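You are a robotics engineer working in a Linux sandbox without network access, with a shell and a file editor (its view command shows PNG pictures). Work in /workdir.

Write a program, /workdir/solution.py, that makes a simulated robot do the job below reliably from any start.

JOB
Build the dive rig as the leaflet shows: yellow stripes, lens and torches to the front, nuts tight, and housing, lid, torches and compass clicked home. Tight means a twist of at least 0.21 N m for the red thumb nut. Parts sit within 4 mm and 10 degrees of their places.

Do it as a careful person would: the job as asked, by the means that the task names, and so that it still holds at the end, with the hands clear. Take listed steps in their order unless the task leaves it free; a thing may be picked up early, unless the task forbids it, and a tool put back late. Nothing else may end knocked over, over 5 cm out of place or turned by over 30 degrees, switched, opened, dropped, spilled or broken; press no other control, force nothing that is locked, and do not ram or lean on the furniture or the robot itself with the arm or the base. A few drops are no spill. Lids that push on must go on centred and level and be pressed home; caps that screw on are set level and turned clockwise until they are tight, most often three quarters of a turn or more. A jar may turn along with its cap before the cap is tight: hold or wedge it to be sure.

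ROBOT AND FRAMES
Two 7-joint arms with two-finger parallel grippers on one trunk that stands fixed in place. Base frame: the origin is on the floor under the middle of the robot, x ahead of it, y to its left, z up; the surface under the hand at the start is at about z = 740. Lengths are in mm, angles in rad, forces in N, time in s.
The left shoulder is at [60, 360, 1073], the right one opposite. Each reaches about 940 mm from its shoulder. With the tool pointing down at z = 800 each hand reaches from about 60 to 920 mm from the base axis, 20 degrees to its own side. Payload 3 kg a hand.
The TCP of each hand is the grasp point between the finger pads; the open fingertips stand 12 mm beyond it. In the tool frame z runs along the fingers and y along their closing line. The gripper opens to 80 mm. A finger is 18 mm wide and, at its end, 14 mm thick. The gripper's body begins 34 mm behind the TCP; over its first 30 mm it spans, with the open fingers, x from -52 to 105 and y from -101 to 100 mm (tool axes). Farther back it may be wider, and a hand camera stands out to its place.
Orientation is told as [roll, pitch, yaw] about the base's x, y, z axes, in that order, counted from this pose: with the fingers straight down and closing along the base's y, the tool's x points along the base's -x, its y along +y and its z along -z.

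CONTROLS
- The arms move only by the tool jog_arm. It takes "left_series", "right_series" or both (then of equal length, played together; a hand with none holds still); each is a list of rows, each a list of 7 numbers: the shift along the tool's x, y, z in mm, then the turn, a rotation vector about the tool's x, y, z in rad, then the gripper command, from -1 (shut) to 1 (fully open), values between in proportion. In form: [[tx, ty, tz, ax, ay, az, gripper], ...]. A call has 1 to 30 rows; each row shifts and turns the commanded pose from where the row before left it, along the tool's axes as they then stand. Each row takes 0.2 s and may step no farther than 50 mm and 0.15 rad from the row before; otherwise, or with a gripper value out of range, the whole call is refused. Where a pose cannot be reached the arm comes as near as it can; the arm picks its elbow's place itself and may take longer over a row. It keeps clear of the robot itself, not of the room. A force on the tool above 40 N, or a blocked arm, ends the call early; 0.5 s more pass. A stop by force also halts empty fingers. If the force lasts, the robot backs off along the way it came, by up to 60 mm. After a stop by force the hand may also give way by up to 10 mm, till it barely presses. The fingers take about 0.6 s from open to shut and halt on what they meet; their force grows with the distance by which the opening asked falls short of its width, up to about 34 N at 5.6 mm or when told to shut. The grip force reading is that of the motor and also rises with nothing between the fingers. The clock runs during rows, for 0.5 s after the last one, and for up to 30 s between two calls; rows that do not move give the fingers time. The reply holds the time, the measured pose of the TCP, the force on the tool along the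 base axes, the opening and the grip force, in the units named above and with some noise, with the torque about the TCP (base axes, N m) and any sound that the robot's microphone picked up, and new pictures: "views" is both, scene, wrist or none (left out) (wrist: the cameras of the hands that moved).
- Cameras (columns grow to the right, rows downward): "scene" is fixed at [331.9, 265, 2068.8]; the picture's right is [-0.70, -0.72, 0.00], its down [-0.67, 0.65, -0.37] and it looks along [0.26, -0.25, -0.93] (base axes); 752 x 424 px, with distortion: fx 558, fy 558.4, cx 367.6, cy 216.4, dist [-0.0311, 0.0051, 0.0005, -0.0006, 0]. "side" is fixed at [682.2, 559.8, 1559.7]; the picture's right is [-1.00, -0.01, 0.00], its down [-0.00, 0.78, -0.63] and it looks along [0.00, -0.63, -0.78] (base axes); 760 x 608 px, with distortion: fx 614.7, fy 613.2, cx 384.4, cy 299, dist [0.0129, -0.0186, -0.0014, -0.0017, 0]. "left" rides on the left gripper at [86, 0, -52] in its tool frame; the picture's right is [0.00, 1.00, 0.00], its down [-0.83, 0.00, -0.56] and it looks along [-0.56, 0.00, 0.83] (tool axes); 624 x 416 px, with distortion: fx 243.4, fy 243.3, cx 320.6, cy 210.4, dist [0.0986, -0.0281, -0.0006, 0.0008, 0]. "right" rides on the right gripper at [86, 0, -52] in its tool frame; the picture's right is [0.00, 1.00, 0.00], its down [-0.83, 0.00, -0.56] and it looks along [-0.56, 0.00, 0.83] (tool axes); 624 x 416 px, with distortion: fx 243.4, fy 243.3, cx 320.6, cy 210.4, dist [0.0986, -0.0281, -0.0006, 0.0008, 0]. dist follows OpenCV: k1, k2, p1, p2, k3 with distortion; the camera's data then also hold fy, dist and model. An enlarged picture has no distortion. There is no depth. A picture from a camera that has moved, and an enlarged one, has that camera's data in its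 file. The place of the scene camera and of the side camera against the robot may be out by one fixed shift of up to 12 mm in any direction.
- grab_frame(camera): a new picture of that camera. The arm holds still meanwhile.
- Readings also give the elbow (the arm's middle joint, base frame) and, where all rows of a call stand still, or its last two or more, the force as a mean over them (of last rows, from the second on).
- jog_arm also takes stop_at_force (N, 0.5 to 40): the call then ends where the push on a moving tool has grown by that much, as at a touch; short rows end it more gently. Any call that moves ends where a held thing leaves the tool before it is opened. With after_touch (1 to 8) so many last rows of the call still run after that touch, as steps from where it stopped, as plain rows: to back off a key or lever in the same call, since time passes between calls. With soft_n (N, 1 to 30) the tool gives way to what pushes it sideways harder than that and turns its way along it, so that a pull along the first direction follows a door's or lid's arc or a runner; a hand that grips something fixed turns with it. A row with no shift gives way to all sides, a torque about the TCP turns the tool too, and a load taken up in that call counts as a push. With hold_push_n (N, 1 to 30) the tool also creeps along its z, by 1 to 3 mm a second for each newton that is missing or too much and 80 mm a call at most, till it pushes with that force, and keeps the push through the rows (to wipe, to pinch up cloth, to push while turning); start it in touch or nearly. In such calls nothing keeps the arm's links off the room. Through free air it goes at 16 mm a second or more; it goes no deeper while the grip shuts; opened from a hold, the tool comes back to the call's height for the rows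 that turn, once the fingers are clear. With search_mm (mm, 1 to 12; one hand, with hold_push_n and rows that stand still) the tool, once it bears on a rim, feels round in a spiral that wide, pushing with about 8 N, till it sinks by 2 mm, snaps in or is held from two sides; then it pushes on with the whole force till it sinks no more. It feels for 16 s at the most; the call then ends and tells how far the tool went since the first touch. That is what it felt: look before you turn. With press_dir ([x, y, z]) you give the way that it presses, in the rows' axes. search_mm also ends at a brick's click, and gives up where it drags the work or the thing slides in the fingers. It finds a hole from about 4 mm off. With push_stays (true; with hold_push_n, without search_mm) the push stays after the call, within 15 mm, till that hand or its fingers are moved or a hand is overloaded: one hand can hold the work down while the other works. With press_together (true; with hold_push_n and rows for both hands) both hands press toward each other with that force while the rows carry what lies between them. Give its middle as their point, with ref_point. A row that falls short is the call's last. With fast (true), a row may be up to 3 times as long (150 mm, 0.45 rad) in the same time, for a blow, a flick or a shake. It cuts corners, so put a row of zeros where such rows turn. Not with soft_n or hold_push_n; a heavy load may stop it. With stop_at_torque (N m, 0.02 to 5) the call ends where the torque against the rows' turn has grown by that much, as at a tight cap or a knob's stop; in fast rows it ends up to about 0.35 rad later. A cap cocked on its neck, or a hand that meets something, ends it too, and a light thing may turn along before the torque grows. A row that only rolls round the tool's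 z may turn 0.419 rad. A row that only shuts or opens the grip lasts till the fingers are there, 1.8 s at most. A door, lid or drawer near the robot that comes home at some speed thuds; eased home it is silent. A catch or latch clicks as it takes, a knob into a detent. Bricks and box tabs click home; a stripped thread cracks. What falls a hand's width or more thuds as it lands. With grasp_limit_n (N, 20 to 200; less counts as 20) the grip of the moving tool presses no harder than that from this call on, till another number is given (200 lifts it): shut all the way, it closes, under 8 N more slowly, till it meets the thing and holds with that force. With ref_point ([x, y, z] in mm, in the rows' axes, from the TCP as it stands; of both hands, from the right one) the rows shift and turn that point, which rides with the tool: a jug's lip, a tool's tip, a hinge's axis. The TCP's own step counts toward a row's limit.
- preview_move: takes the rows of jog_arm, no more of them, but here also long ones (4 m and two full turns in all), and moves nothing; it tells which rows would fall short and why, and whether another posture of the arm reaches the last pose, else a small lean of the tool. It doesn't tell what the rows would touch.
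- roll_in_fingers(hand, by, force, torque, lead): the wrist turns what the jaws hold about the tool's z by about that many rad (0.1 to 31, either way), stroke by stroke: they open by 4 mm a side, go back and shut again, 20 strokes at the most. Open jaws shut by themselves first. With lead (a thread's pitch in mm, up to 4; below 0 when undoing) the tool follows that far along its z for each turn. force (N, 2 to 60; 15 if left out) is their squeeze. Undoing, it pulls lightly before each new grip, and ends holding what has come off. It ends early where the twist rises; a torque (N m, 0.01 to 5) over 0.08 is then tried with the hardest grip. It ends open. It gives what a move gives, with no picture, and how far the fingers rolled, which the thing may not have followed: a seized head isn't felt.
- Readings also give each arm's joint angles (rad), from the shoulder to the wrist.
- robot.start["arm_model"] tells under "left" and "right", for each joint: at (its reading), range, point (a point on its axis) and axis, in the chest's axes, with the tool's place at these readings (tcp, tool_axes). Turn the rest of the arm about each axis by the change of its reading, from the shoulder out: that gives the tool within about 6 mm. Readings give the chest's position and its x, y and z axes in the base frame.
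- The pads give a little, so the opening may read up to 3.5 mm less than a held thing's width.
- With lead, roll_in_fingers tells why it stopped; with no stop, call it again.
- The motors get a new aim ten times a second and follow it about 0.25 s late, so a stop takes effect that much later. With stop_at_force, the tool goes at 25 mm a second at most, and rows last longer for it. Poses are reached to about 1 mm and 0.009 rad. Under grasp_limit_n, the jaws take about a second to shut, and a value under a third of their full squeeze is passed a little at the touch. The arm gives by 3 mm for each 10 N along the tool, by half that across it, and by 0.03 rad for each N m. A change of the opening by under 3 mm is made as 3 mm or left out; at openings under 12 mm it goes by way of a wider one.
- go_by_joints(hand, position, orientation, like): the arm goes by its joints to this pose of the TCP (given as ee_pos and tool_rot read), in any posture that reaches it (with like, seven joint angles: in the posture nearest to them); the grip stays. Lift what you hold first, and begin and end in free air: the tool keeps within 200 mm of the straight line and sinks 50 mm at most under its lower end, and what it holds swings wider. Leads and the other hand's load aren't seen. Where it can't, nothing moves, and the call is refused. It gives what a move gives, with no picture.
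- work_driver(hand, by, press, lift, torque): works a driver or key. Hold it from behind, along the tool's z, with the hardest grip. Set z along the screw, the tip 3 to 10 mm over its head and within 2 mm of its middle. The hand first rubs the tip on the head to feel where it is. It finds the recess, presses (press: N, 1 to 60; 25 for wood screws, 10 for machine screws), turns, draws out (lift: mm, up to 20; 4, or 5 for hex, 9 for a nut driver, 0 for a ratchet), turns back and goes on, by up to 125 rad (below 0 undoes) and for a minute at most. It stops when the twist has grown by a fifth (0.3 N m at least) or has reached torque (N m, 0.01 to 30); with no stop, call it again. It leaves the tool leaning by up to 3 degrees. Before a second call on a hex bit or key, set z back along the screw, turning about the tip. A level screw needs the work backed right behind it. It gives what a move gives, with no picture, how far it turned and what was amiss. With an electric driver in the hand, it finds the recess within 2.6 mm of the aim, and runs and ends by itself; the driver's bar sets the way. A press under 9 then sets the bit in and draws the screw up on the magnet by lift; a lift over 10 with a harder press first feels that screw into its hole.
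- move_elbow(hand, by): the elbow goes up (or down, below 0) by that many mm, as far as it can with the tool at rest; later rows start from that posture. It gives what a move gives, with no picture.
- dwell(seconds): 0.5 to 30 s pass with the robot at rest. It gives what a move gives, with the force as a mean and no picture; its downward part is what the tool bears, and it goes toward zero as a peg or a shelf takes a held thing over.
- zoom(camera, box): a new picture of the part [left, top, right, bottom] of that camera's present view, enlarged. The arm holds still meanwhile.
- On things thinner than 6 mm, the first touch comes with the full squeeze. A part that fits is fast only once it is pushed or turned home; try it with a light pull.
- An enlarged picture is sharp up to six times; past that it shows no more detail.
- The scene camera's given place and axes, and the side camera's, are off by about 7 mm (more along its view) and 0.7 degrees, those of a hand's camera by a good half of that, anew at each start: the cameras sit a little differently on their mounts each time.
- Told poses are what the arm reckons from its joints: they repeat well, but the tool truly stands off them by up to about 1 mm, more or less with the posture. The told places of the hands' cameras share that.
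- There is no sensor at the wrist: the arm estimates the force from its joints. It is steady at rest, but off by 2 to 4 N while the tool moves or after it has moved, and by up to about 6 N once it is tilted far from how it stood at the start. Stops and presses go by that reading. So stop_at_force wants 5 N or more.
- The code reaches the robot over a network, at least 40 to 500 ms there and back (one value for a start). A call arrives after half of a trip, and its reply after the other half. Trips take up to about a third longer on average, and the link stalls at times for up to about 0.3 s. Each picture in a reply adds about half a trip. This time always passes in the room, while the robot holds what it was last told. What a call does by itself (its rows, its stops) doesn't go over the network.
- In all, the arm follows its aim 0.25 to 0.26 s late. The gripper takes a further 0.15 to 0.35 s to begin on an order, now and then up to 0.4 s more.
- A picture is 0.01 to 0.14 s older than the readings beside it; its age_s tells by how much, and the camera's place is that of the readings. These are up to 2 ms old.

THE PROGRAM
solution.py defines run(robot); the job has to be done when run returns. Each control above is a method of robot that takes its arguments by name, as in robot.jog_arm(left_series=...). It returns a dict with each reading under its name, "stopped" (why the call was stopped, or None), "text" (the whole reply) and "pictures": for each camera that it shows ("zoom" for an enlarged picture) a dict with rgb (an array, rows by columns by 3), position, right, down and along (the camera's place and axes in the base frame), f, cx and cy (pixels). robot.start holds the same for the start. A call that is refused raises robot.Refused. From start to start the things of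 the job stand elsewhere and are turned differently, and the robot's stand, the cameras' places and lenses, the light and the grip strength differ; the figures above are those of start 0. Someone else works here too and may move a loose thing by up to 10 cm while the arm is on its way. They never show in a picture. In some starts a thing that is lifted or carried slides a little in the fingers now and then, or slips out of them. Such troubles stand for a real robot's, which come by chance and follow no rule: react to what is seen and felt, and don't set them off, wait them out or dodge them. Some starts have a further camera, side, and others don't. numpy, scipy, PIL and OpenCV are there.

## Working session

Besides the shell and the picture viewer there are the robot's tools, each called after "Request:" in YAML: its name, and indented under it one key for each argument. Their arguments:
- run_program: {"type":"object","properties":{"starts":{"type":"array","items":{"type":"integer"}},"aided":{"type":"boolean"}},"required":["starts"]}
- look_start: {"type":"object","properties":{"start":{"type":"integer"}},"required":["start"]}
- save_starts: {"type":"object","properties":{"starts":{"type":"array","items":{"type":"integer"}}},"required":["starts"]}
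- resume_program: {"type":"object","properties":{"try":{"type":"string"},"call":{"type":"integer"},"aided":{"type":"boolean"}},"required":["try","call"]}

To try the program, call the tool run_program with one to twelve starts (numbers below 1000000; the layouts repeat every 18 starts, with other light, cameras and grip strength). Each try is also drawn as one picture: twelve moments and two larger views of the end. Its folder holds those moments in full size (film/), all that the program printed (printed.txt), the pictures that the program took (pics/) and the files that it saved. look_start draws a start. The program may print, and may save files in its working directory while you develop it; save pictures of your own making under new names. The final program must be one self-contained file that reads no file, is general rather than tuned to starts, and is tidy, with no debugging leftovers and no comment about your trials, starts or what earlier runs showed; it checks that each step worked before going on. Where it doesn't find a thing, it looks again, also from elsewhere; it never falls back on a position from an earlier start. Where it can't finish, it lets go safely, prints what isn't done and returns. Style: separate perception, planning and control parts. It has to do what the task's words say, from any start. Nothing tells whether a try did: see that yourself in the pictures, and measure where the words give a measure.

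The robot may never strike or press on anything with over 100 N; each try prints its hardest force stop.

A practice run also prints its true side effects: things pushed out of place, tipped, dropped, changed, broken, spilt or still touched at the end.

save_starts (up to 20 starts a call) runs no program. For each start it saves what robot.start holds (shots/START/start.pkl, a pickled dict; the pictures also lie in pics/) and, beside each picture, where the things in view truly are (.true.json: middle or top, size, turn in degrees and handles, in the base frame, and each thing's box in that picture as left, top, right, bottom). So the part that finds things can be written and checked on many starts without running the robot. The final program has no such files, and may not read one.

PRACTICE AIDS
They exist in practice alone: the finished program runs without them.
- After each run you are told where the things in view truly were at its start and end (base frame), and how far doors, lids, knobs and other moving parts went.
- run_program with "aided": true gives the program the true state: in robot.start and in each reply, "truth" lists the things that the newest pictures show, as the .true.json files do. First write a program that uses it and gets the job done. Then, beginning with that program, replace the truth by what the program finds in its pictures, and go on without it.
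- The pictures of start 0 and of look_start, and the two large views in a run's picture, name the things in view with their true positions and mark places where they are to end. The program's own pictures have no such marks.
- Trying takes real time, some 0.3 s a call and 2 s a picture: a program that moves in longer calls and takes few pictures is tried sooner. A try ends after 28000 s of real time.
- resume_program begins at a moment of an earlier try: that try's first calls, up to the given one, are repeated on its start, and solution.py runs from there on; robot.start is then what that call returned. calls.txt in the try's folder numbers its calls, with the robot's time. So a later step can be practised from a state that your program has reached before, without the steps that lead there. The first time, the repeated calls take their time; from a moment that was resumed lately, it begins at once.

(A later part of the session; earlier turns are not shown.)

Request:
run_program:
  starts: [0,1,2,3,4,5,6,7,8,9,10,11]

```text
start 0: the program crashed; ended at 6 s after 6 calls; force stops 0; side effects: none; picture: runs/009_start0/film.png
truly, at the start (base frame, mm): blue rig base middle [729.0, -49.0, 805.0], turned 3.0 degrees; steel trim weight middle [824.0, 75.0, 746.0], turned 3.0 degrees; black hand grip middle [826.0, 260.0, 786.0], turned -134.0 degrees; steel trim weight middle [737.0, 151.0, 750.0], turned -2.0 degrees; black hand grip middle [811.0, 202.0, 786.0], turned -42.0 degrees; white rig camera middle [685.0, 285.0, 766.0], turned -90.0 degrees; orange slide filter middle [635.0, 173.0, 766.0], turned -90.0 degrees; blue top bar middle [723.0, -407.0, 771.0], turned 0.0 degrees; yellow float middle [603.0, -195.0, 762.0], turned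 79.0 degrees; yellow float middle [754.0, -348.0, 766.0], turned -121.0 degrees; open-top rig housing middle [748.0, 285.0, 763.0], turned -90.0 degrees; teal housing lid middle [634.0, 274.0, 752.0], turned 89.0 degrees; red thumb nut middle [673.0, -257.0, 752.0], turned -90.0 degrees; red thumb nut middle [673.0, -325.0, 752.0], turned -90.0 degrees; black dive torch middle [819.0, -263.0, 779.0], turned -90.0 degrees; black dive torch middle [819.0, -331.0, 779.0], turned -90.0 degrees
truly, at the end (base frame, mm): blue rig base middle [729.0, -49.0, 805.0], turned 3.0 degrees; steel trim weight middle [824.0, 75.0, 746.0], turned 3.0 degrees; black hand grip middle [826.0, 260.0, 786.0], turned -134.0 degrees; steel trim weight middle [737.0, 151.0, 750.0], turned -2.0 degrees; black hand grip middle [811.0, 202.0, 786.0], turned -42.0 degrees; white rig camera middle [685.0, 285.0, 766.0], turned -90.0 degrees; orange slide filter middle [635.0, 173.0, 766.0], turned -90.0 degrees; blue top bar middle [723.0, -407.0, 771.0], turned 0.0 degrees; yellow float middle [603.0, -195.0, 762.0], turned 79.0 degrees; yellow float middle [754.0, -348.0, 766.0], turned -121.0 degrees; open-top rig housing middle [748.0, 285.0, 763.0], turned -90.0 degrees; teal housing lid middle [634.0, 274.0, 752.0], turned 89.0 degrees; red thumb nut middle [673.0, -257.0, 752.0], turned -90.0 degrees; red thumb nut middle [673.0, -325.0, 752.0], turned -90.0 degrees; black dive torch middle [819.0, -263.0, 779.0], turned -90.0 degrees; black dive torch middle [819.0, -331.0, 779.0], turned -90.0 degrees
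Traceback (most recent call last):
  File "solution.py", line 117, in run
    n=int(max(gap_between(meas(r,h),T[h]) for h in T)/40)+2
          ~~~^^^^^^^^^^^^^^^^^^^^^^^^^^^^^^^^^^^^^^^^
  File "solution.py", line 117, in <genexpr>
    n=int(max(gap_between(meas(r,h),T[h]) for h in T)/40)+2
                          ~~~~^^^^^
  File "solution.py", line 106, in meas
    def meas(r,h): return pose(*r[h+'_ee_pos'],*r[h+'_tool_rot'][::-1])@TOOL_DOWN
                                ~^^^^^^^^^^^^^
KeyError: 'left_ee_pos'

start 1: the program crashed; ended at 7 s after 6 calls; force stops 0; side effects: none; picture: runs/009_start1/film.png
truly, at the start (base frame, mm): blue rig base middle [728.0, 23.0, 805.0], turned -179.0 degrees; steel trim weight middle [810.0, 121.0, 746.0], turned -112.0 degrees; black hand grip middle [846.0, 307.0, 786.0], turned -148.0 degrees; steel trim weight middle [631.0, 123.0, 746.0], turned 47.0 degrees; black hand grip middle [709.0, 161.0, 782.0], turned -122.0 degrees; white rig camera middle [866.0, 118.0, 762.0], turned 92.0 degrees; orange slide filter middle [635.0, 233.0, 766.0], turned -92.0 degrees; blue top bar middle [723.0, -357.0, 771.0], turned 0.0 degrees; yellow float middle [686.0, -146.0, 762.0], turned 51.0 degrees; yellow float middle [741.0, -275.0, 766.0], turned -90.0 degrees; open-top rig housing middle [752.0, 342.0, 763.0], turned -92.0 degrees; teal housing lid middle [627.0, 346.0, 752.0], turned -92.0 degrees; red thumb nut middle [673.0, -207.0, 752.0], turned -90.0 degrees; red thumb nut middle [673.0, -275.0, 752.0], turned -90.0 degrees; black dive torch middle [819.0, -213.0, 779.0], turned -90.0 degrees; black dive torch middle [819.0, -281.0, 779.0], turned -90.0 degrees
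truly, at the end (base frame, mm): blue rig base middle [728.0, 23.0, 805.0], turned -179.0 degrees; steel trim weight middle [810.0, 121.0, 746.0], turned -112.0 degrees; black hand grip middle [846.0, 307.0, 786.0], turned -148.0 degrees; steel trim weight middle [631.0, 123.0, 746.0], turned 47.0 degrees; black hand grip middle [709.0, 161.0, 782.0], turned -122.0 degrees; white rig camera middle [866.0, 118.0, 762.0], turned 92.0 degrees; orange slide filter middle [635.0, 233.0, 766.0], turned -92.0 degrees; blue top bar middle [723.0, -357.0, 771.0], turned 0.0 degrees; yellow float middle [686.0, -146.0, 762.0], turned 51.0 degrees; yellow float middle [741.0, -275.0, 766.0], turned -90.0 degrees; open-top rig housing middle [752.0, 342.0, 763.0], turned -92.0 degrees; teal housing lid middle [627.0, 346.0, 752.0], turned -92.0 degrees; red thumb nut middle [673.0, -207.0, 752.0], turned -90.0 degrees; red thumb nut middle [673.0, -275.0, 752.0], turned -90.0 degrees; black dive torch middle [819.0, -213.0, 779.0], turned -90.0 degrees; black dive torch middle [819.0, -281.0, 779.0], turned -90.0 degrees
Traceback (most recent call last):
  File "solution.py", line 117, in run
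    n=int(max(gap_between(meas(r,h),T[h]) for h in T)/40)+2
          ~~~^^^^^^^^^^^^^^^^^^^^^^^^^^^^^^^^^^^^^^^^
  File "solution.py", line 117, in <genexpr>
    n=int(max(gap_between(meas(r,h),T[h]) for h in T)/40)+2
                          ~~~~^^^^^
  File "solution.py", line 106, in meas
    def meas(r,h): return pose(*r[h+'_ee_pos'],*r[h+'_tool_rot'][::-1])@TOOL_DOWN
                                ~^^^^^^^^^^^^^
KeyError: 'left_ee_pos'

start 2: the program crashed; ended at 6 s after 6 calls; force stops 0; side effects: none; picture: runs/009_start2/film.png
truly, at the start (base frame, mm): blue rig base middle [643.0, -13.0, 805.0], turned -135.0 degrees; steel trim weight middle [773.0, 219.0, 750.0], turned -90.0 degrees; black hand grip middle [800.0, 334.0, 786.0], turned -51.0 degrees; steel trim weight middle [684.0, 205.0, 750.0], turned -67.0 degrees; black hand grip middle [681.0, 136.0, 782.0], turned -9.0 degrees; white rig camera middle [641.0, 344.0, 766.0], turned 92.0 degrees; orange slide filter middle [585.0, 223.0, 766.0], turned -90.0 degrees; blue top bar middle [653.0, -399.0, 768.0], turned -9.0 degrees; yellow float middle [691.0, -207.0, 766.0], turned -90.0 degrees; yellow float middle [691.0, -275.0, 766.0], turned -90.0 degrees; open-top rig housing middle [698.0, 335.0, 763.0], turned -90.0 degrees; teal housing lid middle [573.0, 335.0, 752.0], turned -90.0 degrees; red thumb nut middle [623.0, -207.0, 752.0], turned -90.0 degrees; red thumb nut middle [623.0, -275.0, 752.0], turned -90.0 degrees; black dive torch middle [769.0, -213.0, 779.0], turned -90.0 degrees; black dive torch middle [769.0, -281.0, 779.0], turned -90.0 degrees
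truly, at the end (base frame, mm): blue rig base middle [643.0, -13.0, 805.0], turned -135.0 degrees; steel trim weight middle [773.0, 219.0, 750.0], turned -90.0 degrees; black hand grip middle [800.0, 334.0, 786.0], turned -51.0 degrees; steel trim weight middle [684.0, 205.0, 750.0], turned -67.0 degrees; black hand grip middle [681.0, 136.0, 782.0], turned -9.0 degrees; white rig camera middle [641.0, 344.0, 766.0], turned 92.0 degrees; orange slide filter middle [585.0, 223.0, 766.0], turned -90.0 degrees; blue top bar middle [653.0, -399.0, 768.0], turned -9.0 degrees; yellow float middle [691.0, -207.0, 766.0], turned -90.0 degrees; yellow float middle [691.0, -275.0, 766.0], turned -90.0 degrees; open-top rig housing middle [698.0, 335.0, 763.0], turned -90.0 degrees; teal housing lid middle [573.0, 335.0, 752.0], turned -90.0 degrees; red thumb nut middle [623.0, -207.0, 752.0], turned -90.0 degrees; red thumb nut middle [623.0, -275.0, 752.0], turned -90.0 degrees; black dive torch middle [769.0, -213.0, 779.0], turned -90.0 degrees; black dive torch middle [769.0, -281.0, 779.0], turned -90.0 degrees
Traceback (most recent call last):
  File "solution.py", line 117, in run
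    n=int(max(gap_between(meas(r,h),T[h]) for h in T)/40)+2
          ~~~^^^^^^^^^^^^^^^^^^^^^^^^^^^^^^^^^^^^^^^^
  File "solution.py", line 117, in <genexpr>
    n=int(max(gap_between(meas(r,h),T[h]) for h in T)/40)+2
                          ~~~~^^^^^
  File "solution.py", line 106, in meas
    def meas(r,h): return pose(*r[h+'_ee_pos'],*r[h+'_tool_rot'][::-1])@TOOL_DOWN
                                ~^^^^^^^^^^^^^
KeyError: 'left_ee_pos'

start 3: the program crashed; ended at 6 s after 6 calls; force stops 0; side effects: none; picture: runs/009_start3/film.png
truly, at the start (base frame, mm): blue rig base middle [631.0, -19.0, 805.0], turned -4.0 degrees; steel trim weight middle [629.0, 190.0, 750.0], turned -115.0 degrees; black hand grip middle [608.0, 114.0, 782.0], turned 145.0 degrees; steel trim weight middle [775.0, 187.0, 750.0], turned -20.0 degrees; black hand grip middle [757.0, 269.0, 786.0], turned -156.0 degrees; white rig camera middle [626.0, 294.0, 766.0], turned -89.0 degrees; orange slide filter middle [577.0, 182.0, 766.0], turned -89.0 degrees; blue top bar middle [673.0, -407.0, 771.0], turned 0.0 degrees; yellow float middle [567.0, -178.0, 762.0], turned -144.0 degrees; yellow float middle [691.0, -325.0, 766.0], turned -90.0 degrees; open-top rig housing middle [689.0, 295.0, 763.0], turned -89.0 degrees; teal housing lid middle [564.0, 293.0, 752.0], turned -89.0 degrees; red thumb nut middle [623.0, -257.0, 752.0], turned -90.0 degrees; red thumb nut middle [637.0, -339.0, 752.0], turned 105.0 degrees; black dive torch middle [769.0, -263.0, 779.0], turned -90.0 degrees; black dive torch middle [769.0, -331.0, 779.0], turned -90.0 degrees
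truly, at the end (base frame, mm): blue rig base middle [631.0, -19.0, 805.0], turned -4.0 degrees; steel trim weight middle [629.0, 190.0, 750.0], turned -115.0 degrees; black hand grip middle [608.0, 114.0, 782.0], turned 145.0 degrees; steel trim weight middle [775.0, 187.0, 750.0], turned -20.0 degrees; black hand grip middle [757.0, 269.0, 786.0], turned -156.0 degrees; white rig camera middle [626.0, 294.0, 766.0], turned -89.0 degrees; orange slide filter middle [577.0, 182.0, 766.0], turned -89.0 degrees; blue top bar middle [673.0, -407.0, 771.0], turned 0.0 degrees; yellow float middle [567.0, -178.0, 762.0], turned -144.0 degrees; yellow float middle [691.0, -325.0, 766.0], turned -90.0 degrees; open-top rig housing middle [689.0, 295.0, 763.0], turned -89.0 degrees; teal housing lid middle [564.0, 293.0, 752.0], turned -89.0 degrees; red thumb nut middle [623.0, -257.0, 752.0], turned -90.0 degrees; red thumb nut middle [637.0, -339.0, 752.0], turned 105.0 degrees; black dive torch middle [769.0, -263.0, 779.0], turned -90.0 degrees; black dive torch middle [769.0, -331.0, 779.0], turned -90.0 degrees
Traceback (most recent call last):
  File "solution.py", line 117, in run
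    n=int(max(gap_between(meas(r,h),T[h]) for h in T)/40)+2
          ~~~^^^^^^^^^^^^^^^^^^^^^^^^^^^^^^^^^^^^^^^^
  File "solution.py", line 117, in <genexpr>
    n=int(max(gap_between(meas(r,h),T[h]) for h in T)/40)+2
                          ~~~~^^^^^
  File "solution.py", line 106, in meas
    def meas(r,h): return pose(*r[h+'_ee_pos'],*r[h+'_tool_rot'][::-1])@TOOL_DOWN
                                ~^^^^^^^^^^^^^
KeyError: 'left_ee_pos'

start 4: the program crashed; ended at 6 s after 6 calls; force stops 0; side effects: none; picture: runs/009_start4/film.png
truly, at the start (base frame, mm): blue rig base middle [625.0, -5.0, 805.0], turned 51.0 degrees; steel trim weight middle [771.0, 222.0, 750.0], turned -92.0 degrees; black hand grip middle [760.0, 343.0, 786.0], turned 22.0 degrees; steel trim weight middle [705.0, 225.0, 750.0], turned -92.0 degrees; black hand grip middle [649.0, 232.0, 786.0], turned 35.0 degrees; white rig camera middle [763.0, 133.0, 762.0], turned -93.0 degrees; orange slide filter middle [583.0, 233.0, 766.0], turned -92.0 degrees; blue top bar middle [626.0, -407.0, 767.0], turned -1.0 degrees; yellow float middle [798.0, -137.0, 762.0], turned -136.0 degrees; yellow float middle [686.0, -250.0, 766.0], turned -171.0 degrees; open-top rig housing middle [700.0, 341.0, 763.0], turned -92.0 degrees; teal housing lid middle [575.0, 345.0, 752.0], turned -92.0 degrees; red thumb nut middle [623.0, -205.0, 752.0], turned 14.0 degrees; red thumb nut middle [622.0, -283.0, 752.0], turned -88.0 degrees; black dive torch middle [766.0, -216.0, 779.0], turned -88.0 degrees; black dive torch middle [768.0, -284.0, 779.0], turned -88.0 degrees
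truly, at the end (base frame, mm): blue rig base middle [625.0, -5.0, 805.0], turned 51.0 degrees; steel trim weight middle [771.0, 222.0, 750.0], turned -92.0 degrees; black hand grip middle [760.0, 343.0, 786.0], turned 22.0 degrees; steel trim weight middle [705.0, 225.0, 750.0], turned -92.0 degrees; black hand grip middle [649.0, 232.0, 786.0], turned 35.0 degrees; white rig camera middle [763.0, 133.0, 762.0], turned -93.0 degrees; orange slide filter middle [583.0, 233.0, 766.0], turned -92.0 degrees; blue top bar middle [626.0, -407.0, 767.0], turned -1.0 degrees; yellow float middle [798.0, -137.0, 762.0], turned -136.0 degrees; yellow float middle [686.0, -250.0, 766.0], turned -171.0 degrees; open-top rig housing middle [700.0, 341.0, 763.0], turned -92.0 degrees; teal housing lid middle [575.0, 345.0, 752.0], turned -92.0 degrees; red thumb nut middle [623.0, -205.0, 752.0], turned 14.0 degrees; red thumb nut middle [622.0, -283.0, 752.0], turned -88.0 degrees; black dive torch middle [766.0, -216.0, 779.0], turned -88.0 degrees; black dive torch middle [768.0, -284.0, 779.0], turned -88.0 degrees
Traceback (most recent call last):
  File "solution.py", line 117, in run
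    n=int(max(gap_between(meas(r,h),T[h]) for h in T)/40)+2
          ~~~^^^^^^^^^^^^^^^^^^^^^^^^^^^^^^^^^^^^^^^^
  File "solution.py", line 117, in <genexpr>
    n=int(max(gap_between(meas(r,h),T[h]) for h in T)/40)+2
                          ~~~~^^^^^
  File "solution.py", line 106, in meas
    def meas(r,h): return pose(*r[h+'_ee_pos'],*r[h+'_tool_rot'][::-1])@TOOL_DOWN
                                ~^^^^^^^^^^^^^
KeyError: 'left_ee_pos'

start 5: the program crashed; ended at 4 s after 6 calls; force stops 0; side effects: none; picture: runs/009_start5/film.png
truly, at the start (base frame, mm): blue rig base middle [694.0, 55.0, 805.0], turned -20.0 degrees; steel trim weight middle [834.0, 271.0, 750.0], turned -90.0 degrees; black hand grip middle [760.0, 275.0, 786.0], turned -54.0 degrees; steel trim weight middle [841.0, 190.0, 746.0], turned 56.0 degrees; black hand grip middle [640.0, 174.0, 782.0], turned -70.0 degrees; white rig camera middle [696.0, 387.0, 766.0], turned -90.0 degrees; orange slide filter middle [646.0, 275.0, 766.0], turned -90.0 degrees; blue top bar middle [727.0, -313.0, 771.0], turned 3.0 degrees; yellow float middle [624.0, -72.0, 762.0], turned -63.0 degrees; yellow float middle [727.0, -190.0, 766.0], turned -110.0 degrees; open-top rig housing middle [759.0, 387.0, 763.0], turned -90.0 degrees; teal housing lid middle [634.0, 387.0, 752.0], turned -90.0 degrees; red thumb nut middle [670.0, -166.0, 752.0], turned -87.0 degrees; red thumb nut middle [673.0, -234.0, 752.0], turned -87.0 degrees; black dive torch middle [816.0, -165.0, 779.0], turned -87.0 degrees; black dive torch middle [819.0, -233.0, 779.0], turned -87.0 degrees
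truly, at the end (base frame, mm): blue rig base middle [694.0, 55.0, 805.0], turned -20.0 degrees; steel trim weight middle [834.0, 271.0, 750.0], turned -90.0 degrees; black hand grip middle [760.0, 275.0, 786.0], turned -54.0 degrees; steel trim weight middle [841.0, 190.0, 746.0], turned 56.0 degrees; black hand grip middle [640.0, 174.0, 782.0], turned -70.0 degrees; white rig camera middle [696.0, 387.0, 766.0], turned -90.0 degrees; orange slide filter middle [646.0, 275.0, 766.0], turned -90.0 degrees; blue top bar middle [727.0, -313.0, 771.0], turned 3.0 degrees; yellow float middle [624.0, -72.0, 762.0], turned -63.0 degrees; yellow float middle [727.0, -190.0, 766.0], turned -110.0 degrees; open-top rig housing middle [759.0, 387.0, 763.0], turned -90.0 degrees; teal housing lid middle [634.0, 387.0, 752.0], turned -90.0 degrees; red thumb nut middle [670.0, -166.0, 752.0], turned -87.0 degrees; red thumb nut middle [673.0, -234.0, 752.0], turned -87.0 degrees; black dive torch middle [816.0, -165.0, 779.0], turned -87.0 degrees; black dive torch middle [819.0, -233.0, 779.0], turned -87.0 degrees
Traceback (most recent call last):
  File "solution.py", line 117, in run
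    n=int(max(gap_between(meas(r,h),T[h]) for h in T)/40)+2
          ~~~^^^^^^^^^^^^^^^^^^^^^^^^^^^^^^^^^^^^^^^^
  File "solution.py", line 117, in <genexpr>
    n=int(max(gap_between(meas(r,h),T[h]) for h in T)/40)+2
                          ~~~~^^^^^
  File "solution.py", line 106, in meas
    def meas(r,h): return pose(*r[h+'_ee_pos'],*r[h+'_tool_rot'][::-1])@TOOL_DOWN
                                ~^^^^^^^^^^^^^
KeyError: 'left_ee_pos'

start 6: the program crashed; ended at 5 s after 6 calls; force stops 0; side effects: none; picture: runs/009_start6/film.png
truly, at the start (base frame, mm): blue rig base middle [717.0, -74.0, 805.0], turned -93.0 degrees; steel trim weight middle [603.0, 93.0, 746.0], turned -44.0 degrees; black hand grip middle [836.0, 270.0, 786.0], turned -33.0 degrees; steel trim weight middle [752.0, 205.0, 750.0], turned 133.0 degrees; black hand grip middle [820.0, 68.0, 782.0], turned 120.0 degrees; white rig camera middle [694.0, 295.0, 766.0], turned -91.0 degrees; orange slide filter middle [643.0, 184.0, 766.0], turned -91.0 degrees; blue top bar middle [723.0, -407.0, 771.0], turned 0.0 degrees; yellow float middle [813.0, -188.0, 762.0], turned -26.0 degrees; yellow float middle [744.0, -301.0, 766.0], turned -154.0 degrees; open-top rig housing middle [757.0, 295.0, 763.0], turned -91.0 degrees; teal housing lid middle [632.0, 296.0, 752.0], turned -91.0 degrees; red thumb nut middle [684.0, -243.0, 752.0], turned 17.0 degrees; red thumb nut middle [673.0, -325.0, 752.0], turned -90.0 degrees; black dive torch middle [819.0, -263.0, 779.0], turned -90.0 degrees; black dive torch middle [819.0, -331.0, 779.0], turned -90.0 degrees
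truly, at the end (base frame, mm): blue rig base middle [717.0, -74.0, 805.0], turned -93.0 degrees; steel trim weight middle [603.0, 93.0, 746.0], turned -44.0 degrees; black hand grip middle [836.0, 270.0, 786.0], turned -33.0 degrees; steel trim weight middle [752.0, 205.0, 750.0], turned 133.0 degrees; black hand grip middle [820.0, 68.0, 782.0], turned 120.0 degrees; white rig camera middle [694.0, 295.0, 766.0], turned -91.0 degrees; orange slide filter middle [643.0, 184.0, 766.0], turned -91.0 degrees; blue top bar middle [723.0, -407.0, 771.0], turned 0.0 degrees; yellow float middle [813.0, -188.0, 762.0], turned -26.0 degrees; yellow float middle [744.0, -301.0, 766.0], turned -154.0 degrees; open-top rig housing middle [757.0, 295.0, 763.0], turned -91.0 degrees; teal housing lid middle [632.0, 296.0, 752.0], turned -91.0 degrees; red thumb nut middle [684.0, -243.0, 752.0], turned 17.0 degrees; red thumb nut middle [673.0, -325.0, 752.0], turned -90.0 degrees; black dive torch middle [819.0, -263.0, 779.0], turned -90.0 degrees; black dive torch middle [819.0, -331.0, 779.0], turned -90.0 degrees
Traceback (most recent call last):
  File "solution.py", line 117, in run
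    n=int(max(gap_between(meas(r,h),T[h]) for h in T)/40)+2
          ~~~^^^^^^^^^^^^^^^^^^^^^^^^^^^^^^^^^^^^^^^^
  File "solution.py", line 117, in <genexpr>
    n=int(max(gap_between(meas(r,h),T[h]) for h in T)/40)+2
                          ~~~~^^^^^
  File "solution.py", line 106, in meas
    def meas(r,h): return pose(*r[h+'_ee_pos'],*r[h+'_tool_rot'][::-1])@TOOL_DOWN
                                ~^^^^^^^^^^^^^
KeyError: 'left_ee_pos'

start 7: the program crashed; ended at 5 s after 6 calls; force stops 0; side effects: none; picture: runs/009_start7/film.png
truly, at the start (base frame, mm): blue rig base middle [670.0, 39.0, 805.0], turned 23.0 degrees; steel trim weight middle [772.0, 219.0, 750.0], turned -92.0 degrees; black hand grip middle [781.0, 341.0, 786.0], turned -92.0 degrees; steel trim weight middle [706.0, 221.0, 750.0], turned -92.0 degrees; black hand grip middle [634.0, 248.0, 786.0], turned 133.0 degrees; white rig camera middle [639.0, 340.0, 766.0], turned -92.0 degrees; orange slide filter middle [585.0, 230.0, 766.0], turned -92.0 degrees; blue top bar middle [673.0, -357.0, 771.0], turned 0.0 degrees; yellow float middle [685.0, -220.0, 766.0], turned 19.0 degrees; yellow float middle [565.0, -135.0, 762.0], turned -30.0 degrees; open-top rig housing middle [720.0, 316.0, 763.0], turned -89.0 degrees; teal housing lid middle [577.0, 342.0, 752.0], turned -92.0 degrees; red thumb nut middle [623.0, -207.0, 752.0], turned -90.0 degrees; red thumb nut middle [623.0, -275.0, 752.0], turned -90.0 degrees; black dive torch middle [769.0, -213.0, 779.0], turned -90.0 degrees; black dive torch middle [769.0, -281.0, 779.0], turned -90.0 degrees
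truly, at the end (base frame, mm): blue rig base middle [670.0, 39.0, 805.0], turned 23.0 degrees; steel trim weight middle [772.0, 219.0, 750.0], turned -92.0 degrees; black hand grip middle [781.0, 341.0, 786.0], turned -92.0 degrees; steel trim weight middle [706.0, 221.0, 750.0], turned -92.0 degrees; black hand grip middle [634.0, 248.0, 786.0], turned 133.0 degrees; white rig camera middle [639.0, 340.0, 766.0], turned -92.0 degrees; orange slide filter middle [585.0, 230.0, 766.0], turned -92.0 degrees; blue top bar middle [673.0, -357.0, 771.0], turned 0.0 degrees; yellow float middle [685.0, -220.0, 766.0], turned 19.0 degrees; yellow float middle [565.0, -135.0, 762.0], turned -30.0 degrees; open-top rig housing middle [720.0, 316.0, 763.0], turned -89.0 degrees; teal housing lid middle [577.0, 342.0, 752.0], turned -92.0 degrees; red thumb nut middle [623.0, -207.0, 752.0], turned -90.0 degrees; red thumb nut middle [623.0, -275.0, 752.0], turned -90.0 degrees; black dive torch middle [769.0, -213.0, 779.0], turned -90.0 degrees; black dive torch middle [769.0, -281.0, 779.0], turned -90.0 degrees
Traceback (most recent call last):
  File "solution.py", line 117, in run
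    n=int(max(gap_between(meas(r,h),T[h]) for h in T)/40)+2
          ~~~^^^^^^^^^^^^^^^^^^^^^^^^^^^^^^^^^^^^^^^^
  File "solution.py", line 117, in <genexpr>
    n=int(max(gap_between(meas(r,h),T[h]) for h in T)/40)+2
                          ~~~~^^^^^
  File "solution.py", line 106, in meas
    def meas(r,h): return pose(*r[h+'_ee_pos'],*r[h+'_tool_rot'][::-1])@TOOL_DOWN
                                ~^^^^^^^^^^^^^
KeyError: 'left_ee_pos'

start 8: the program crashed; ended at 7 s after 6 calls; force stops 0; side effects: none; picture: runs/009_start8/film.png
truly, at the start (base frame, mm): blue rig base middle [640.0, -55.0, 805.0], turned -172.0 degrees; steel trim weight middle [756.0, 108.0, 750.0], turned -40.0 degrees; black hand grip middle [777.0, 241.0, 786.0], turned -90.0 degrees; steel trim weight middle [644.0, 117.0, 750.0], turned -65.0 degrees; black hand grip middle [605.0, 39.0, 782.0], turned -76.0 degrees; white rig camera middle [635.0, 235.0, 766.0], turned -90.0 degrees; orange slide filter middle [585.0, 123.0, 766.0], turned -90.0 degrees; blue top bar middle [705.0, -496.0, 769.0], turned 175.0 degrees; yellow float middle [704.0, -343.0, 766.0], turned 49.0 degrees; yellow float middle [771.0, -226.0, 762.0], turned 110.0 degrees; open-top rig housing middle [698.0, 235.0, 763.0], turned -90.0 degrees; teal housing lid middle [573.0, 235.0, 752.0], turned -90.0 degrees; red thumb nut middle [623.0, -307.0, 752.0], turned -90.0 degrees; red thumb nut middle [637.0, -378.0, 752.0], turned 164.0 degrees; black dive torch middle [769.0, -313.0, 779.0], turned -90.0 degrees; black dive torch middle [769.0, -381.0, 779.0], turned -90.0 degrees
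truly, at the end (base frame, mm): blue rig base middle [640.0, -55.0, 805.0], turned -172.0 degrees; steel trim weight middle [756.0, 108.0, 750.0], turned -40.0 degrees; black hand grip middle [777.0, 241.0, 786.0], turned -90.0 degrees; steel trim weight middle [644.0, 117.0, 750.0], turned -65.0 degrees; black hand grip middle [605.0, 39.0, 782.0], turned -76.0 degrees; white rig camera middle [635.0, 235.0, 766.0], turned -90.0 degrees; orange slide filter middle [585.0, 123.0, 766.0], turned -90.0 degrees; blue top bar middle [705.0, -496.0, 769.0], turned 175.0 degrees; yellow float middle [704.0, -343.0, 766.0], turned 49.0 degrees; yellow float middle [771.0, -226.0, 762.0], turned 110.0 degrees; open-top rig housing middle [698.0, 235.0, 763.0], turned -90.0 degrees; teal housing lid middle [573.0, 235.0, 752.0], turned -90.0 degrees; red thumb nut middle [623.0, -307.0, 752.0], turned -90.0 degrees; red thumb nut middle [637.0, -378.0, 752.0], turned 164.0 degrees; black dive torch middle [769.0, -313.0, 779.0], turned -90.0 degrees; black dive torch middle [769.0, -381.0, 779.0], turned -90.0 degrees
Traceback (most recent call last):
  File "solution.py", line 117, in run
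    n=int(max(gap_between(meas(r,h),T[h]) for h in T)/40)+2
          ~~~^^^^^^^^^^^^^^^^^^^^^^^^^^^^^^^^^^^^^^^^
  File "solution.py", line 117, in <genexpr>
    n=int(max(gap_between(meas(r,h),T[h]) for h in T)/40)+2
                          ~~~~^^^^^
  File "solution.py", line 106, in meas
    def meas(r,h): return pose(*r[h+'_ee_pos'],*r[h+'_tool_rot'][::-1])@TOOL_DOWN
                                ~^^^^^^^^^^^^^
KeyError: 'left_ee_pos'

start 9: the program crashed; ended at 4 s after 6 calls; force stops 0; side effects: none; picture: runs/009_start9/film.png
truly, at the start (base frame, mm): blue rig base middle [620.0, -4.0, 805.0], turned -16.0 degrees; steel trim weight middle [561.0, 147.0, 746.0], turned 176.0 degrees; black hand grip middle [641.0, 251.0, 786.0], turned 58.0 degrees; steel trim weight middle [703.0, 241.0, 750.0], turned -91.0 degrees; black hand grip middle [738.0, 134.0, 782.0], turned -120.0 degrees; white rig camera middle [789.0, 222.0, 766.0], turned 88.0 degrees; orange slide filter middle [585.0, 223.0, 766.0], turned -90.0 degrees; blue top bar middle [715.0, -358.0, 771.0], turned -176.0 degrees; yellow float middle [604.0, -129.0, 762.0], turned -160.0 degrees; yellow float middle [699.0, -255.0, 766.0], turned -135.0 degrees; open-top rig housing middle [698.0, 335.0, 763.0], turned -90.0 degrees; teal housing lid middle [573.0, 335.0, 752.0], turned -90.0 degrees; red thumb nut middle [623.0, -207.0, 752.0], turned -90.0 degrees; red thumb nut middle [623.0, -275.0, 752.0], turned -90.0 degrees; black dive torch middle [769.0, -213.0, 779.0], turned -90.0 degrees; black dive torch middle [769.0, -281.0, 779.0], turned -90.0 degrees
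truly, at the end (base frame, mm): blue rig base middle [620.0, -4.0, 805.0], turned -16.0 degrees; steel trim weight middle [561.0, 147.0, 746.0], turned 176.0 degrees; black hand grip middle [641.0, 251.0, 786.0], turned 58.0 degrees; steel trim weight middle [703.0, 241.0, 750.0], turned -91.0 degrees; black hand grip middle [738.0, 134.0, 782.0], turned -120.0 degrees; white rig camera middle [789.0, 222.0, 766.0], turned 88.0 degrees; orange slide filter middle [585.0, 223.0, 766.0], turned -90.0 degrees; blue top bar middle [715.0, -358.0, 771.0], turned -176.0 degrees; yellow float middle [604.0, -129.0, 762.0], turned -160.0 degrees; yellow float middle [699.0, -255.0, 766.0], turned -135.0 degrees; open-top rig housing middle [698.0, 335.0, 763.0], turned -90.0 degrees; teal housing lid middle [573.0, 335.0, 752.0], turned -90.0 degrees; red thumb nut middle [623.0, -207.0, 752.0], turned -90.0 degrees; red thumb nut middle [623.0, -275.0, 752.0], turned -90.0 degrees; black dive torch middle [769.0, -213.0, 779.0], turned -90.0 degrees; black dive torch middle [769.0, -281.0, 779.0], turned -90.0 degrees
Traceback (most recent call last):
  File "solution.py", line 117, in run
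    n=int(max(gap_between(meas(r,h),T[h]) for h in T)/40)+2
          ~~~^^^^^^^^^^^^^^^^^^^^^^^^^^^^^^^^^^^^^^^^
  File "solution.py", line 117, in <genexpr>
    n=int(max(gap_between(meas(r,h),T[h]) for h in T)/40)+2
                          ~~~~^^^^^
  File "solution.py", line 106, in meas
    def meas(r,h): return pose(*r[h+'_ee_pos'],*r[h+'_tool_rot'][::-1])@TOOL_DOWN
                                ~^^^^^^^^^^^^^
KeyError: 'left_ee_pos'

start 10: the program crashed; ended at 4 s after 6 calls; force stops 0; side effects: none; picture: runs/009_start10/film.png
truly, at the start (base frame, mm): blue rig base middle [673.0, -14.0, 805.0], turned -175.0 degrees; steel trim weight middle [647.0, 216.0, 750.0], turned 83.0 degrees; black hand grip middle [766.0, 146.0, 782.0], turned -94.0 degrees; steel trim weight middle [725.0, 239.0, 750.0], turned -7.0 degrees; black hand grip middle [777.0, 285.0, 786.0], turned -90.0 degrees; white rig camera middle [635.0, 335.0, 766.0], turned -90.0 degrees; orange slide filter middle [585.0, 223.0, 766.0], turned -90.0 degrees; blue top bar middle [673.0, -357.0, 771.0], turned 0.0 degrees; yellow float middle [782.0, -134.0, 762.0], turned 9.0 degrees; yellow float middle [571.0, -122.0, 762.0], turned 77.0 degrees; open-top rig housing middle [698.0, 335.0, 763.0], turned -90.0 degrees; teal housing lid middle [573.0, 335.0, 752.0], turned -90.0 degrees; red thumb nut middle [623.0, -207.0, 752.0], turned -90.0 degrees; red thumb nut middle [623.0, -275.0, 752.0], turned -90.0 degrees; black dive torch middle [769.0, -213.0, 779.0], turned -90.0 degrees; black dive torch middle [769.0, -281.0, 779.0], turned -90.0 degrees
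truly, at the end (base frame, mm): blue rig base middle [673.0, -14.0, 805.0], turned -175.0 degrees; steel trim weight middle [647.0, 216.0, 750.0], turned 83.0 degrees; black hand grip middle [766.0, 146.0, 782.0], turned -94.0 degrees; steel trim weight middle [725.0, 239.0, 750.0], turned -7.0 degrees; black hand grip middle [777.0, 285.0, 786.0], turned -90.0 degrees; white rig camera middle [635.0, 335.0, 766.0], turned -90.0 degrees; orange slide filter middle [585.0, 223.0, 766.0], turned -90.0 degrees; blue top bar middle [673.0, -357.0, 771.0], turned 0.0 degrees; yellow float middle [782.0, -134.0, 762.0], turned 9.0 degrees; yellow float middle [571.0, -122.0, 762.0], turned 77.0 degrees; open-top rig housing middle [698.0, 335.0, 763.0], turned -90.0 degrees; teal housing lid middle [573.0, 335.0, 752.0], turned -90.0 degrees; red thumb nut middle [623.0, -207.0, 752.0], turned -90.0 degrees; red thumb nut middle [623.0, -275.0, 752.0], turned -90.0 degrees; black dive torch middle [769.0, -213.0, 779.0], turned -90.0 degrees; black dive torch middle [769.0, -281.0, 779.0], turned -90.0 degrees
Traceback (most recent call last):
  File "solution.py", line 117, in run
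    n=int(max(gap_between(meas(r,h),T[h]) for h in T)/40)+2
          ~~~^^^^^^^^^^^^^^^^^^^^^^^^^^^^^^^^^^^^^^^^
  File "solution.py", line 117, in <genexpr>
    n=int(max(gap_between(meas(r,h),T[h]) for h in T)/40)+2
                          ~~~~^^^^^
  File "solution.py", line 106, in meas
    def meas(r,h): return pose(*r[h+'_ee_pos'],*r[h+'_tool_rot'][::-1])@TOOL_DOWN
                                ~^^^^^^^^^^^^^
KeyError: 'left_ee_pos'

start 11: the program crashed; ended at 8 s after 6 calls; force stops 0; side effects: none; picture: runs/009_start11/film.png
truly, at the start (base frame, mm): blue rig base middle [784.0, -72.0, 805.0], turned -19.0 degrees; steel trim weight middle [775.0, 84.0, 746.0], turned -36.0 degrees; black hand grip middle [693.0, 104.0, 782.0], turned -125.0 degrees; steel trim weight middle [816.0, 178.0, 750.0], turned 131.0 degrees; black hand grip middle [877.0, 235.0, 786.0], turned -90.0 degrees; white rig camera middle [724.0, 233.0, 766.0], turned -98.0 degrees; orange slide filter middle [685.0, 173.0, 766.0], turned -90.0 degrees; blue top bar middle [806.0, -423.0, 771.0], turned 12.0 degrees; yellow float middle [755.0, -199.0, 762.0], turned -93.0 degrees; yellow float middle [801.0, -317.0, 766.0], turned -57.0 degrees; open-top rig housing middle [798.0, 285.0, 763.0], turned -90.0 degrees; teal housing lid middle [673.0, 285.0, 752.0], turned -90.0 degrees; red thumb nut middle [740.0, -254.0, 752.0], turned 109.0 degrees; red thumb nut middle [723.0, -325.0, 752.0], turned -90.0 degrees; black dive torch middle [869.0, -263.0, 779.0], turned -90.0 degrees; black dive torch middle [869.0, -331.0, 779.0], turned -90.0 degrees
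truly, at the end (base frame, mm): blue rig base middle [784.0, -72.0, 805.0], turned -19.0 degrees; steel trim weight middle [775.0, 84.0, 746.0], turned -36.0 degrees; black hand grip middle [693.0, 104.0, 782.0], turned -125.0 degrees; steel trim weight middle [816.0, 178.0, 750.0], turned 131.0 degrees; black hand grip middle [877.0, 235.0, 786.0], turned -90.0 degrees; white rig camera middle [724.0, 233.0, 766.0], turned -98.0 degrees; orange slide filter middle [685.0, 173.0, 766.0], turned -90.0 degrees; blue top bar middle [806.0, -423.0, 771.0], turned 12.0 degrees; yellow float middle [755.0, -199.0, 762.0], turned -93.0 degrees; yellow float middle [801.0, -317.0, 766.0], turned -57.0 degrees; open-top rig housing middle [798.0, 285.0, 763.0], turned -90.0 degrees; teal housing lid middle [673.0, 285.0, 752.0], turned -90.0 degrees; red thumb nut middle [740.0, -254.0, 752.0], turned 109.0 degrees; red thumb nut middle [723.0, -325.0, 752.0], turned -90.0 degrees; black dive torch middle [869.0, -263.0, 779.0], turned -90.0 degrees; black dive torch middle [869.0, -331.0, 779.0], turned -90.0 degrees
Traceback (most recent call last):
  File "solution.py", line 117, in run
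    n=int(max(gap_between(meas(r,h),T[h]) for h in T)/40)+2
          ~~~^^^^^^^^^^^^^^^^^^^^^^^^^^^^^^^^^^^^^^^^
  File "solution.py", line 117, in <genexpr>
    n=int(max(gap_between(meas(r,h),T[h]) for h in T)/40)+2
                          ~~~~^^^^^
  File "solution.py", line 106, in meas
    def meas(r,h): return pose(*r[h+'_ee_pos'],*r[h+'_tool_rot'][::-1])@TOOL_DOWN
                                ~^^^^^^^^^^^^^
KeyError: 'left_ee_pos'
```

```bash
ls /workdir/runs
```

```text
002_start0
003_start0
004_start0
005_start0
006_start0
007_start0
008_start0
009_start0
009_start1
009_start10
009_start11
009_start2
009_start3
009_start4
009_start5
009_start6
009_start7
009_start8
009_start9
```

```bash
cd /workdir; ls; ls src tmp runs; wc -l src/*.py; cat tmp/exp2.py
```

```text
pics
runs
shots
solution.py
src
start0
tmp
runs:
002_start0
003_start0
004_start0
005_start0
006_start0
007_start0
008_start0
009_start0
009_start1
009_start10
009_start11
009_start2
009_start3
009_start4
009_start5
009_start6
009_start7
009_start8
009_start9

src:
00_head.py
10_geometry.py
20_shapes.py
21_parts.py
30_view.py
31_fit.py

tmp:
base_exp.py
cal0.pkl
cal0b.pkl
dev.py
exp2.py
m1.png
m2.png
mont.py
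t1.py
t2.py
t3.py
t4.py
t5.py
t6.py
truth.py
   13 src/00_head.py
   88 src/10_geometry.py
  135 src/20_shapes.py
   63 src/21_parts.py
  193 src/30_view.py
  105 src/31_fit.py
  597 total
import pickle
LOG=[]
MOUNT=pose(86.4,0,-52,pi/2,0,-0.5975)
def tool(x,y,z,yaw=0,pitch=0): return pose(x,y,z,yaw,pitch)@TOOL_DOWN
def meas(r,h): return pose(*r[h+'_ee_pos'],*r[h+'_tool_rot'][::-1])@TOOL_DOWN
def rows(A,B,n,g):
    out=[]
    for i in range(n):
        D=inv(blend(A,B,i/n))@blend(A,B,(i+1)/n); out.append([*map(float,D[:3,3]),*map(float,Rotation.from_matrix(D[:3,:3]).as_rotvec()),g])
    return out+[[0]*6+[g]]*2
def run(robot):
    r=robot.start
    def keep(n,h,r,key): LOG.append((n,h,r['pictures'][key],{k:v for k,v in r.items() if k!='pictures'}))
    for k,(yl,yr,w) in enumerate(((340,-110,60),(110,-340,20))):
        T={'left':tool(600,yl,1080,0,.3),'right':tool(600,yr,1080,0,.3)}
        n=int(max(gap_between(meas(r,h),T[h]) for h in T)/40)+2
        r=robot.jog_arm(**{h+'_series':rows(meas(r,h),T[h],n,w/40-1) for h in T})
        for h in T:
            r=robot.zoom(camera=h,box=[135,235,505,415]); keep('fing%d'%k,h,r,'zoom')
        r=robot.jog_arm(**{h+'_series':[[0]*6+[1]]*3 for h in T},views='wrist')
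        for h in T: keep('wide%d'%k,h,r,h)
        for h in T:
            r=robot.zoom(camera=h,box=[130,88,510,341]); keep('zoom%d'%k,h,r,'zoom')
    pickle.dump(LOG,open('log.pkl','wb'))
```

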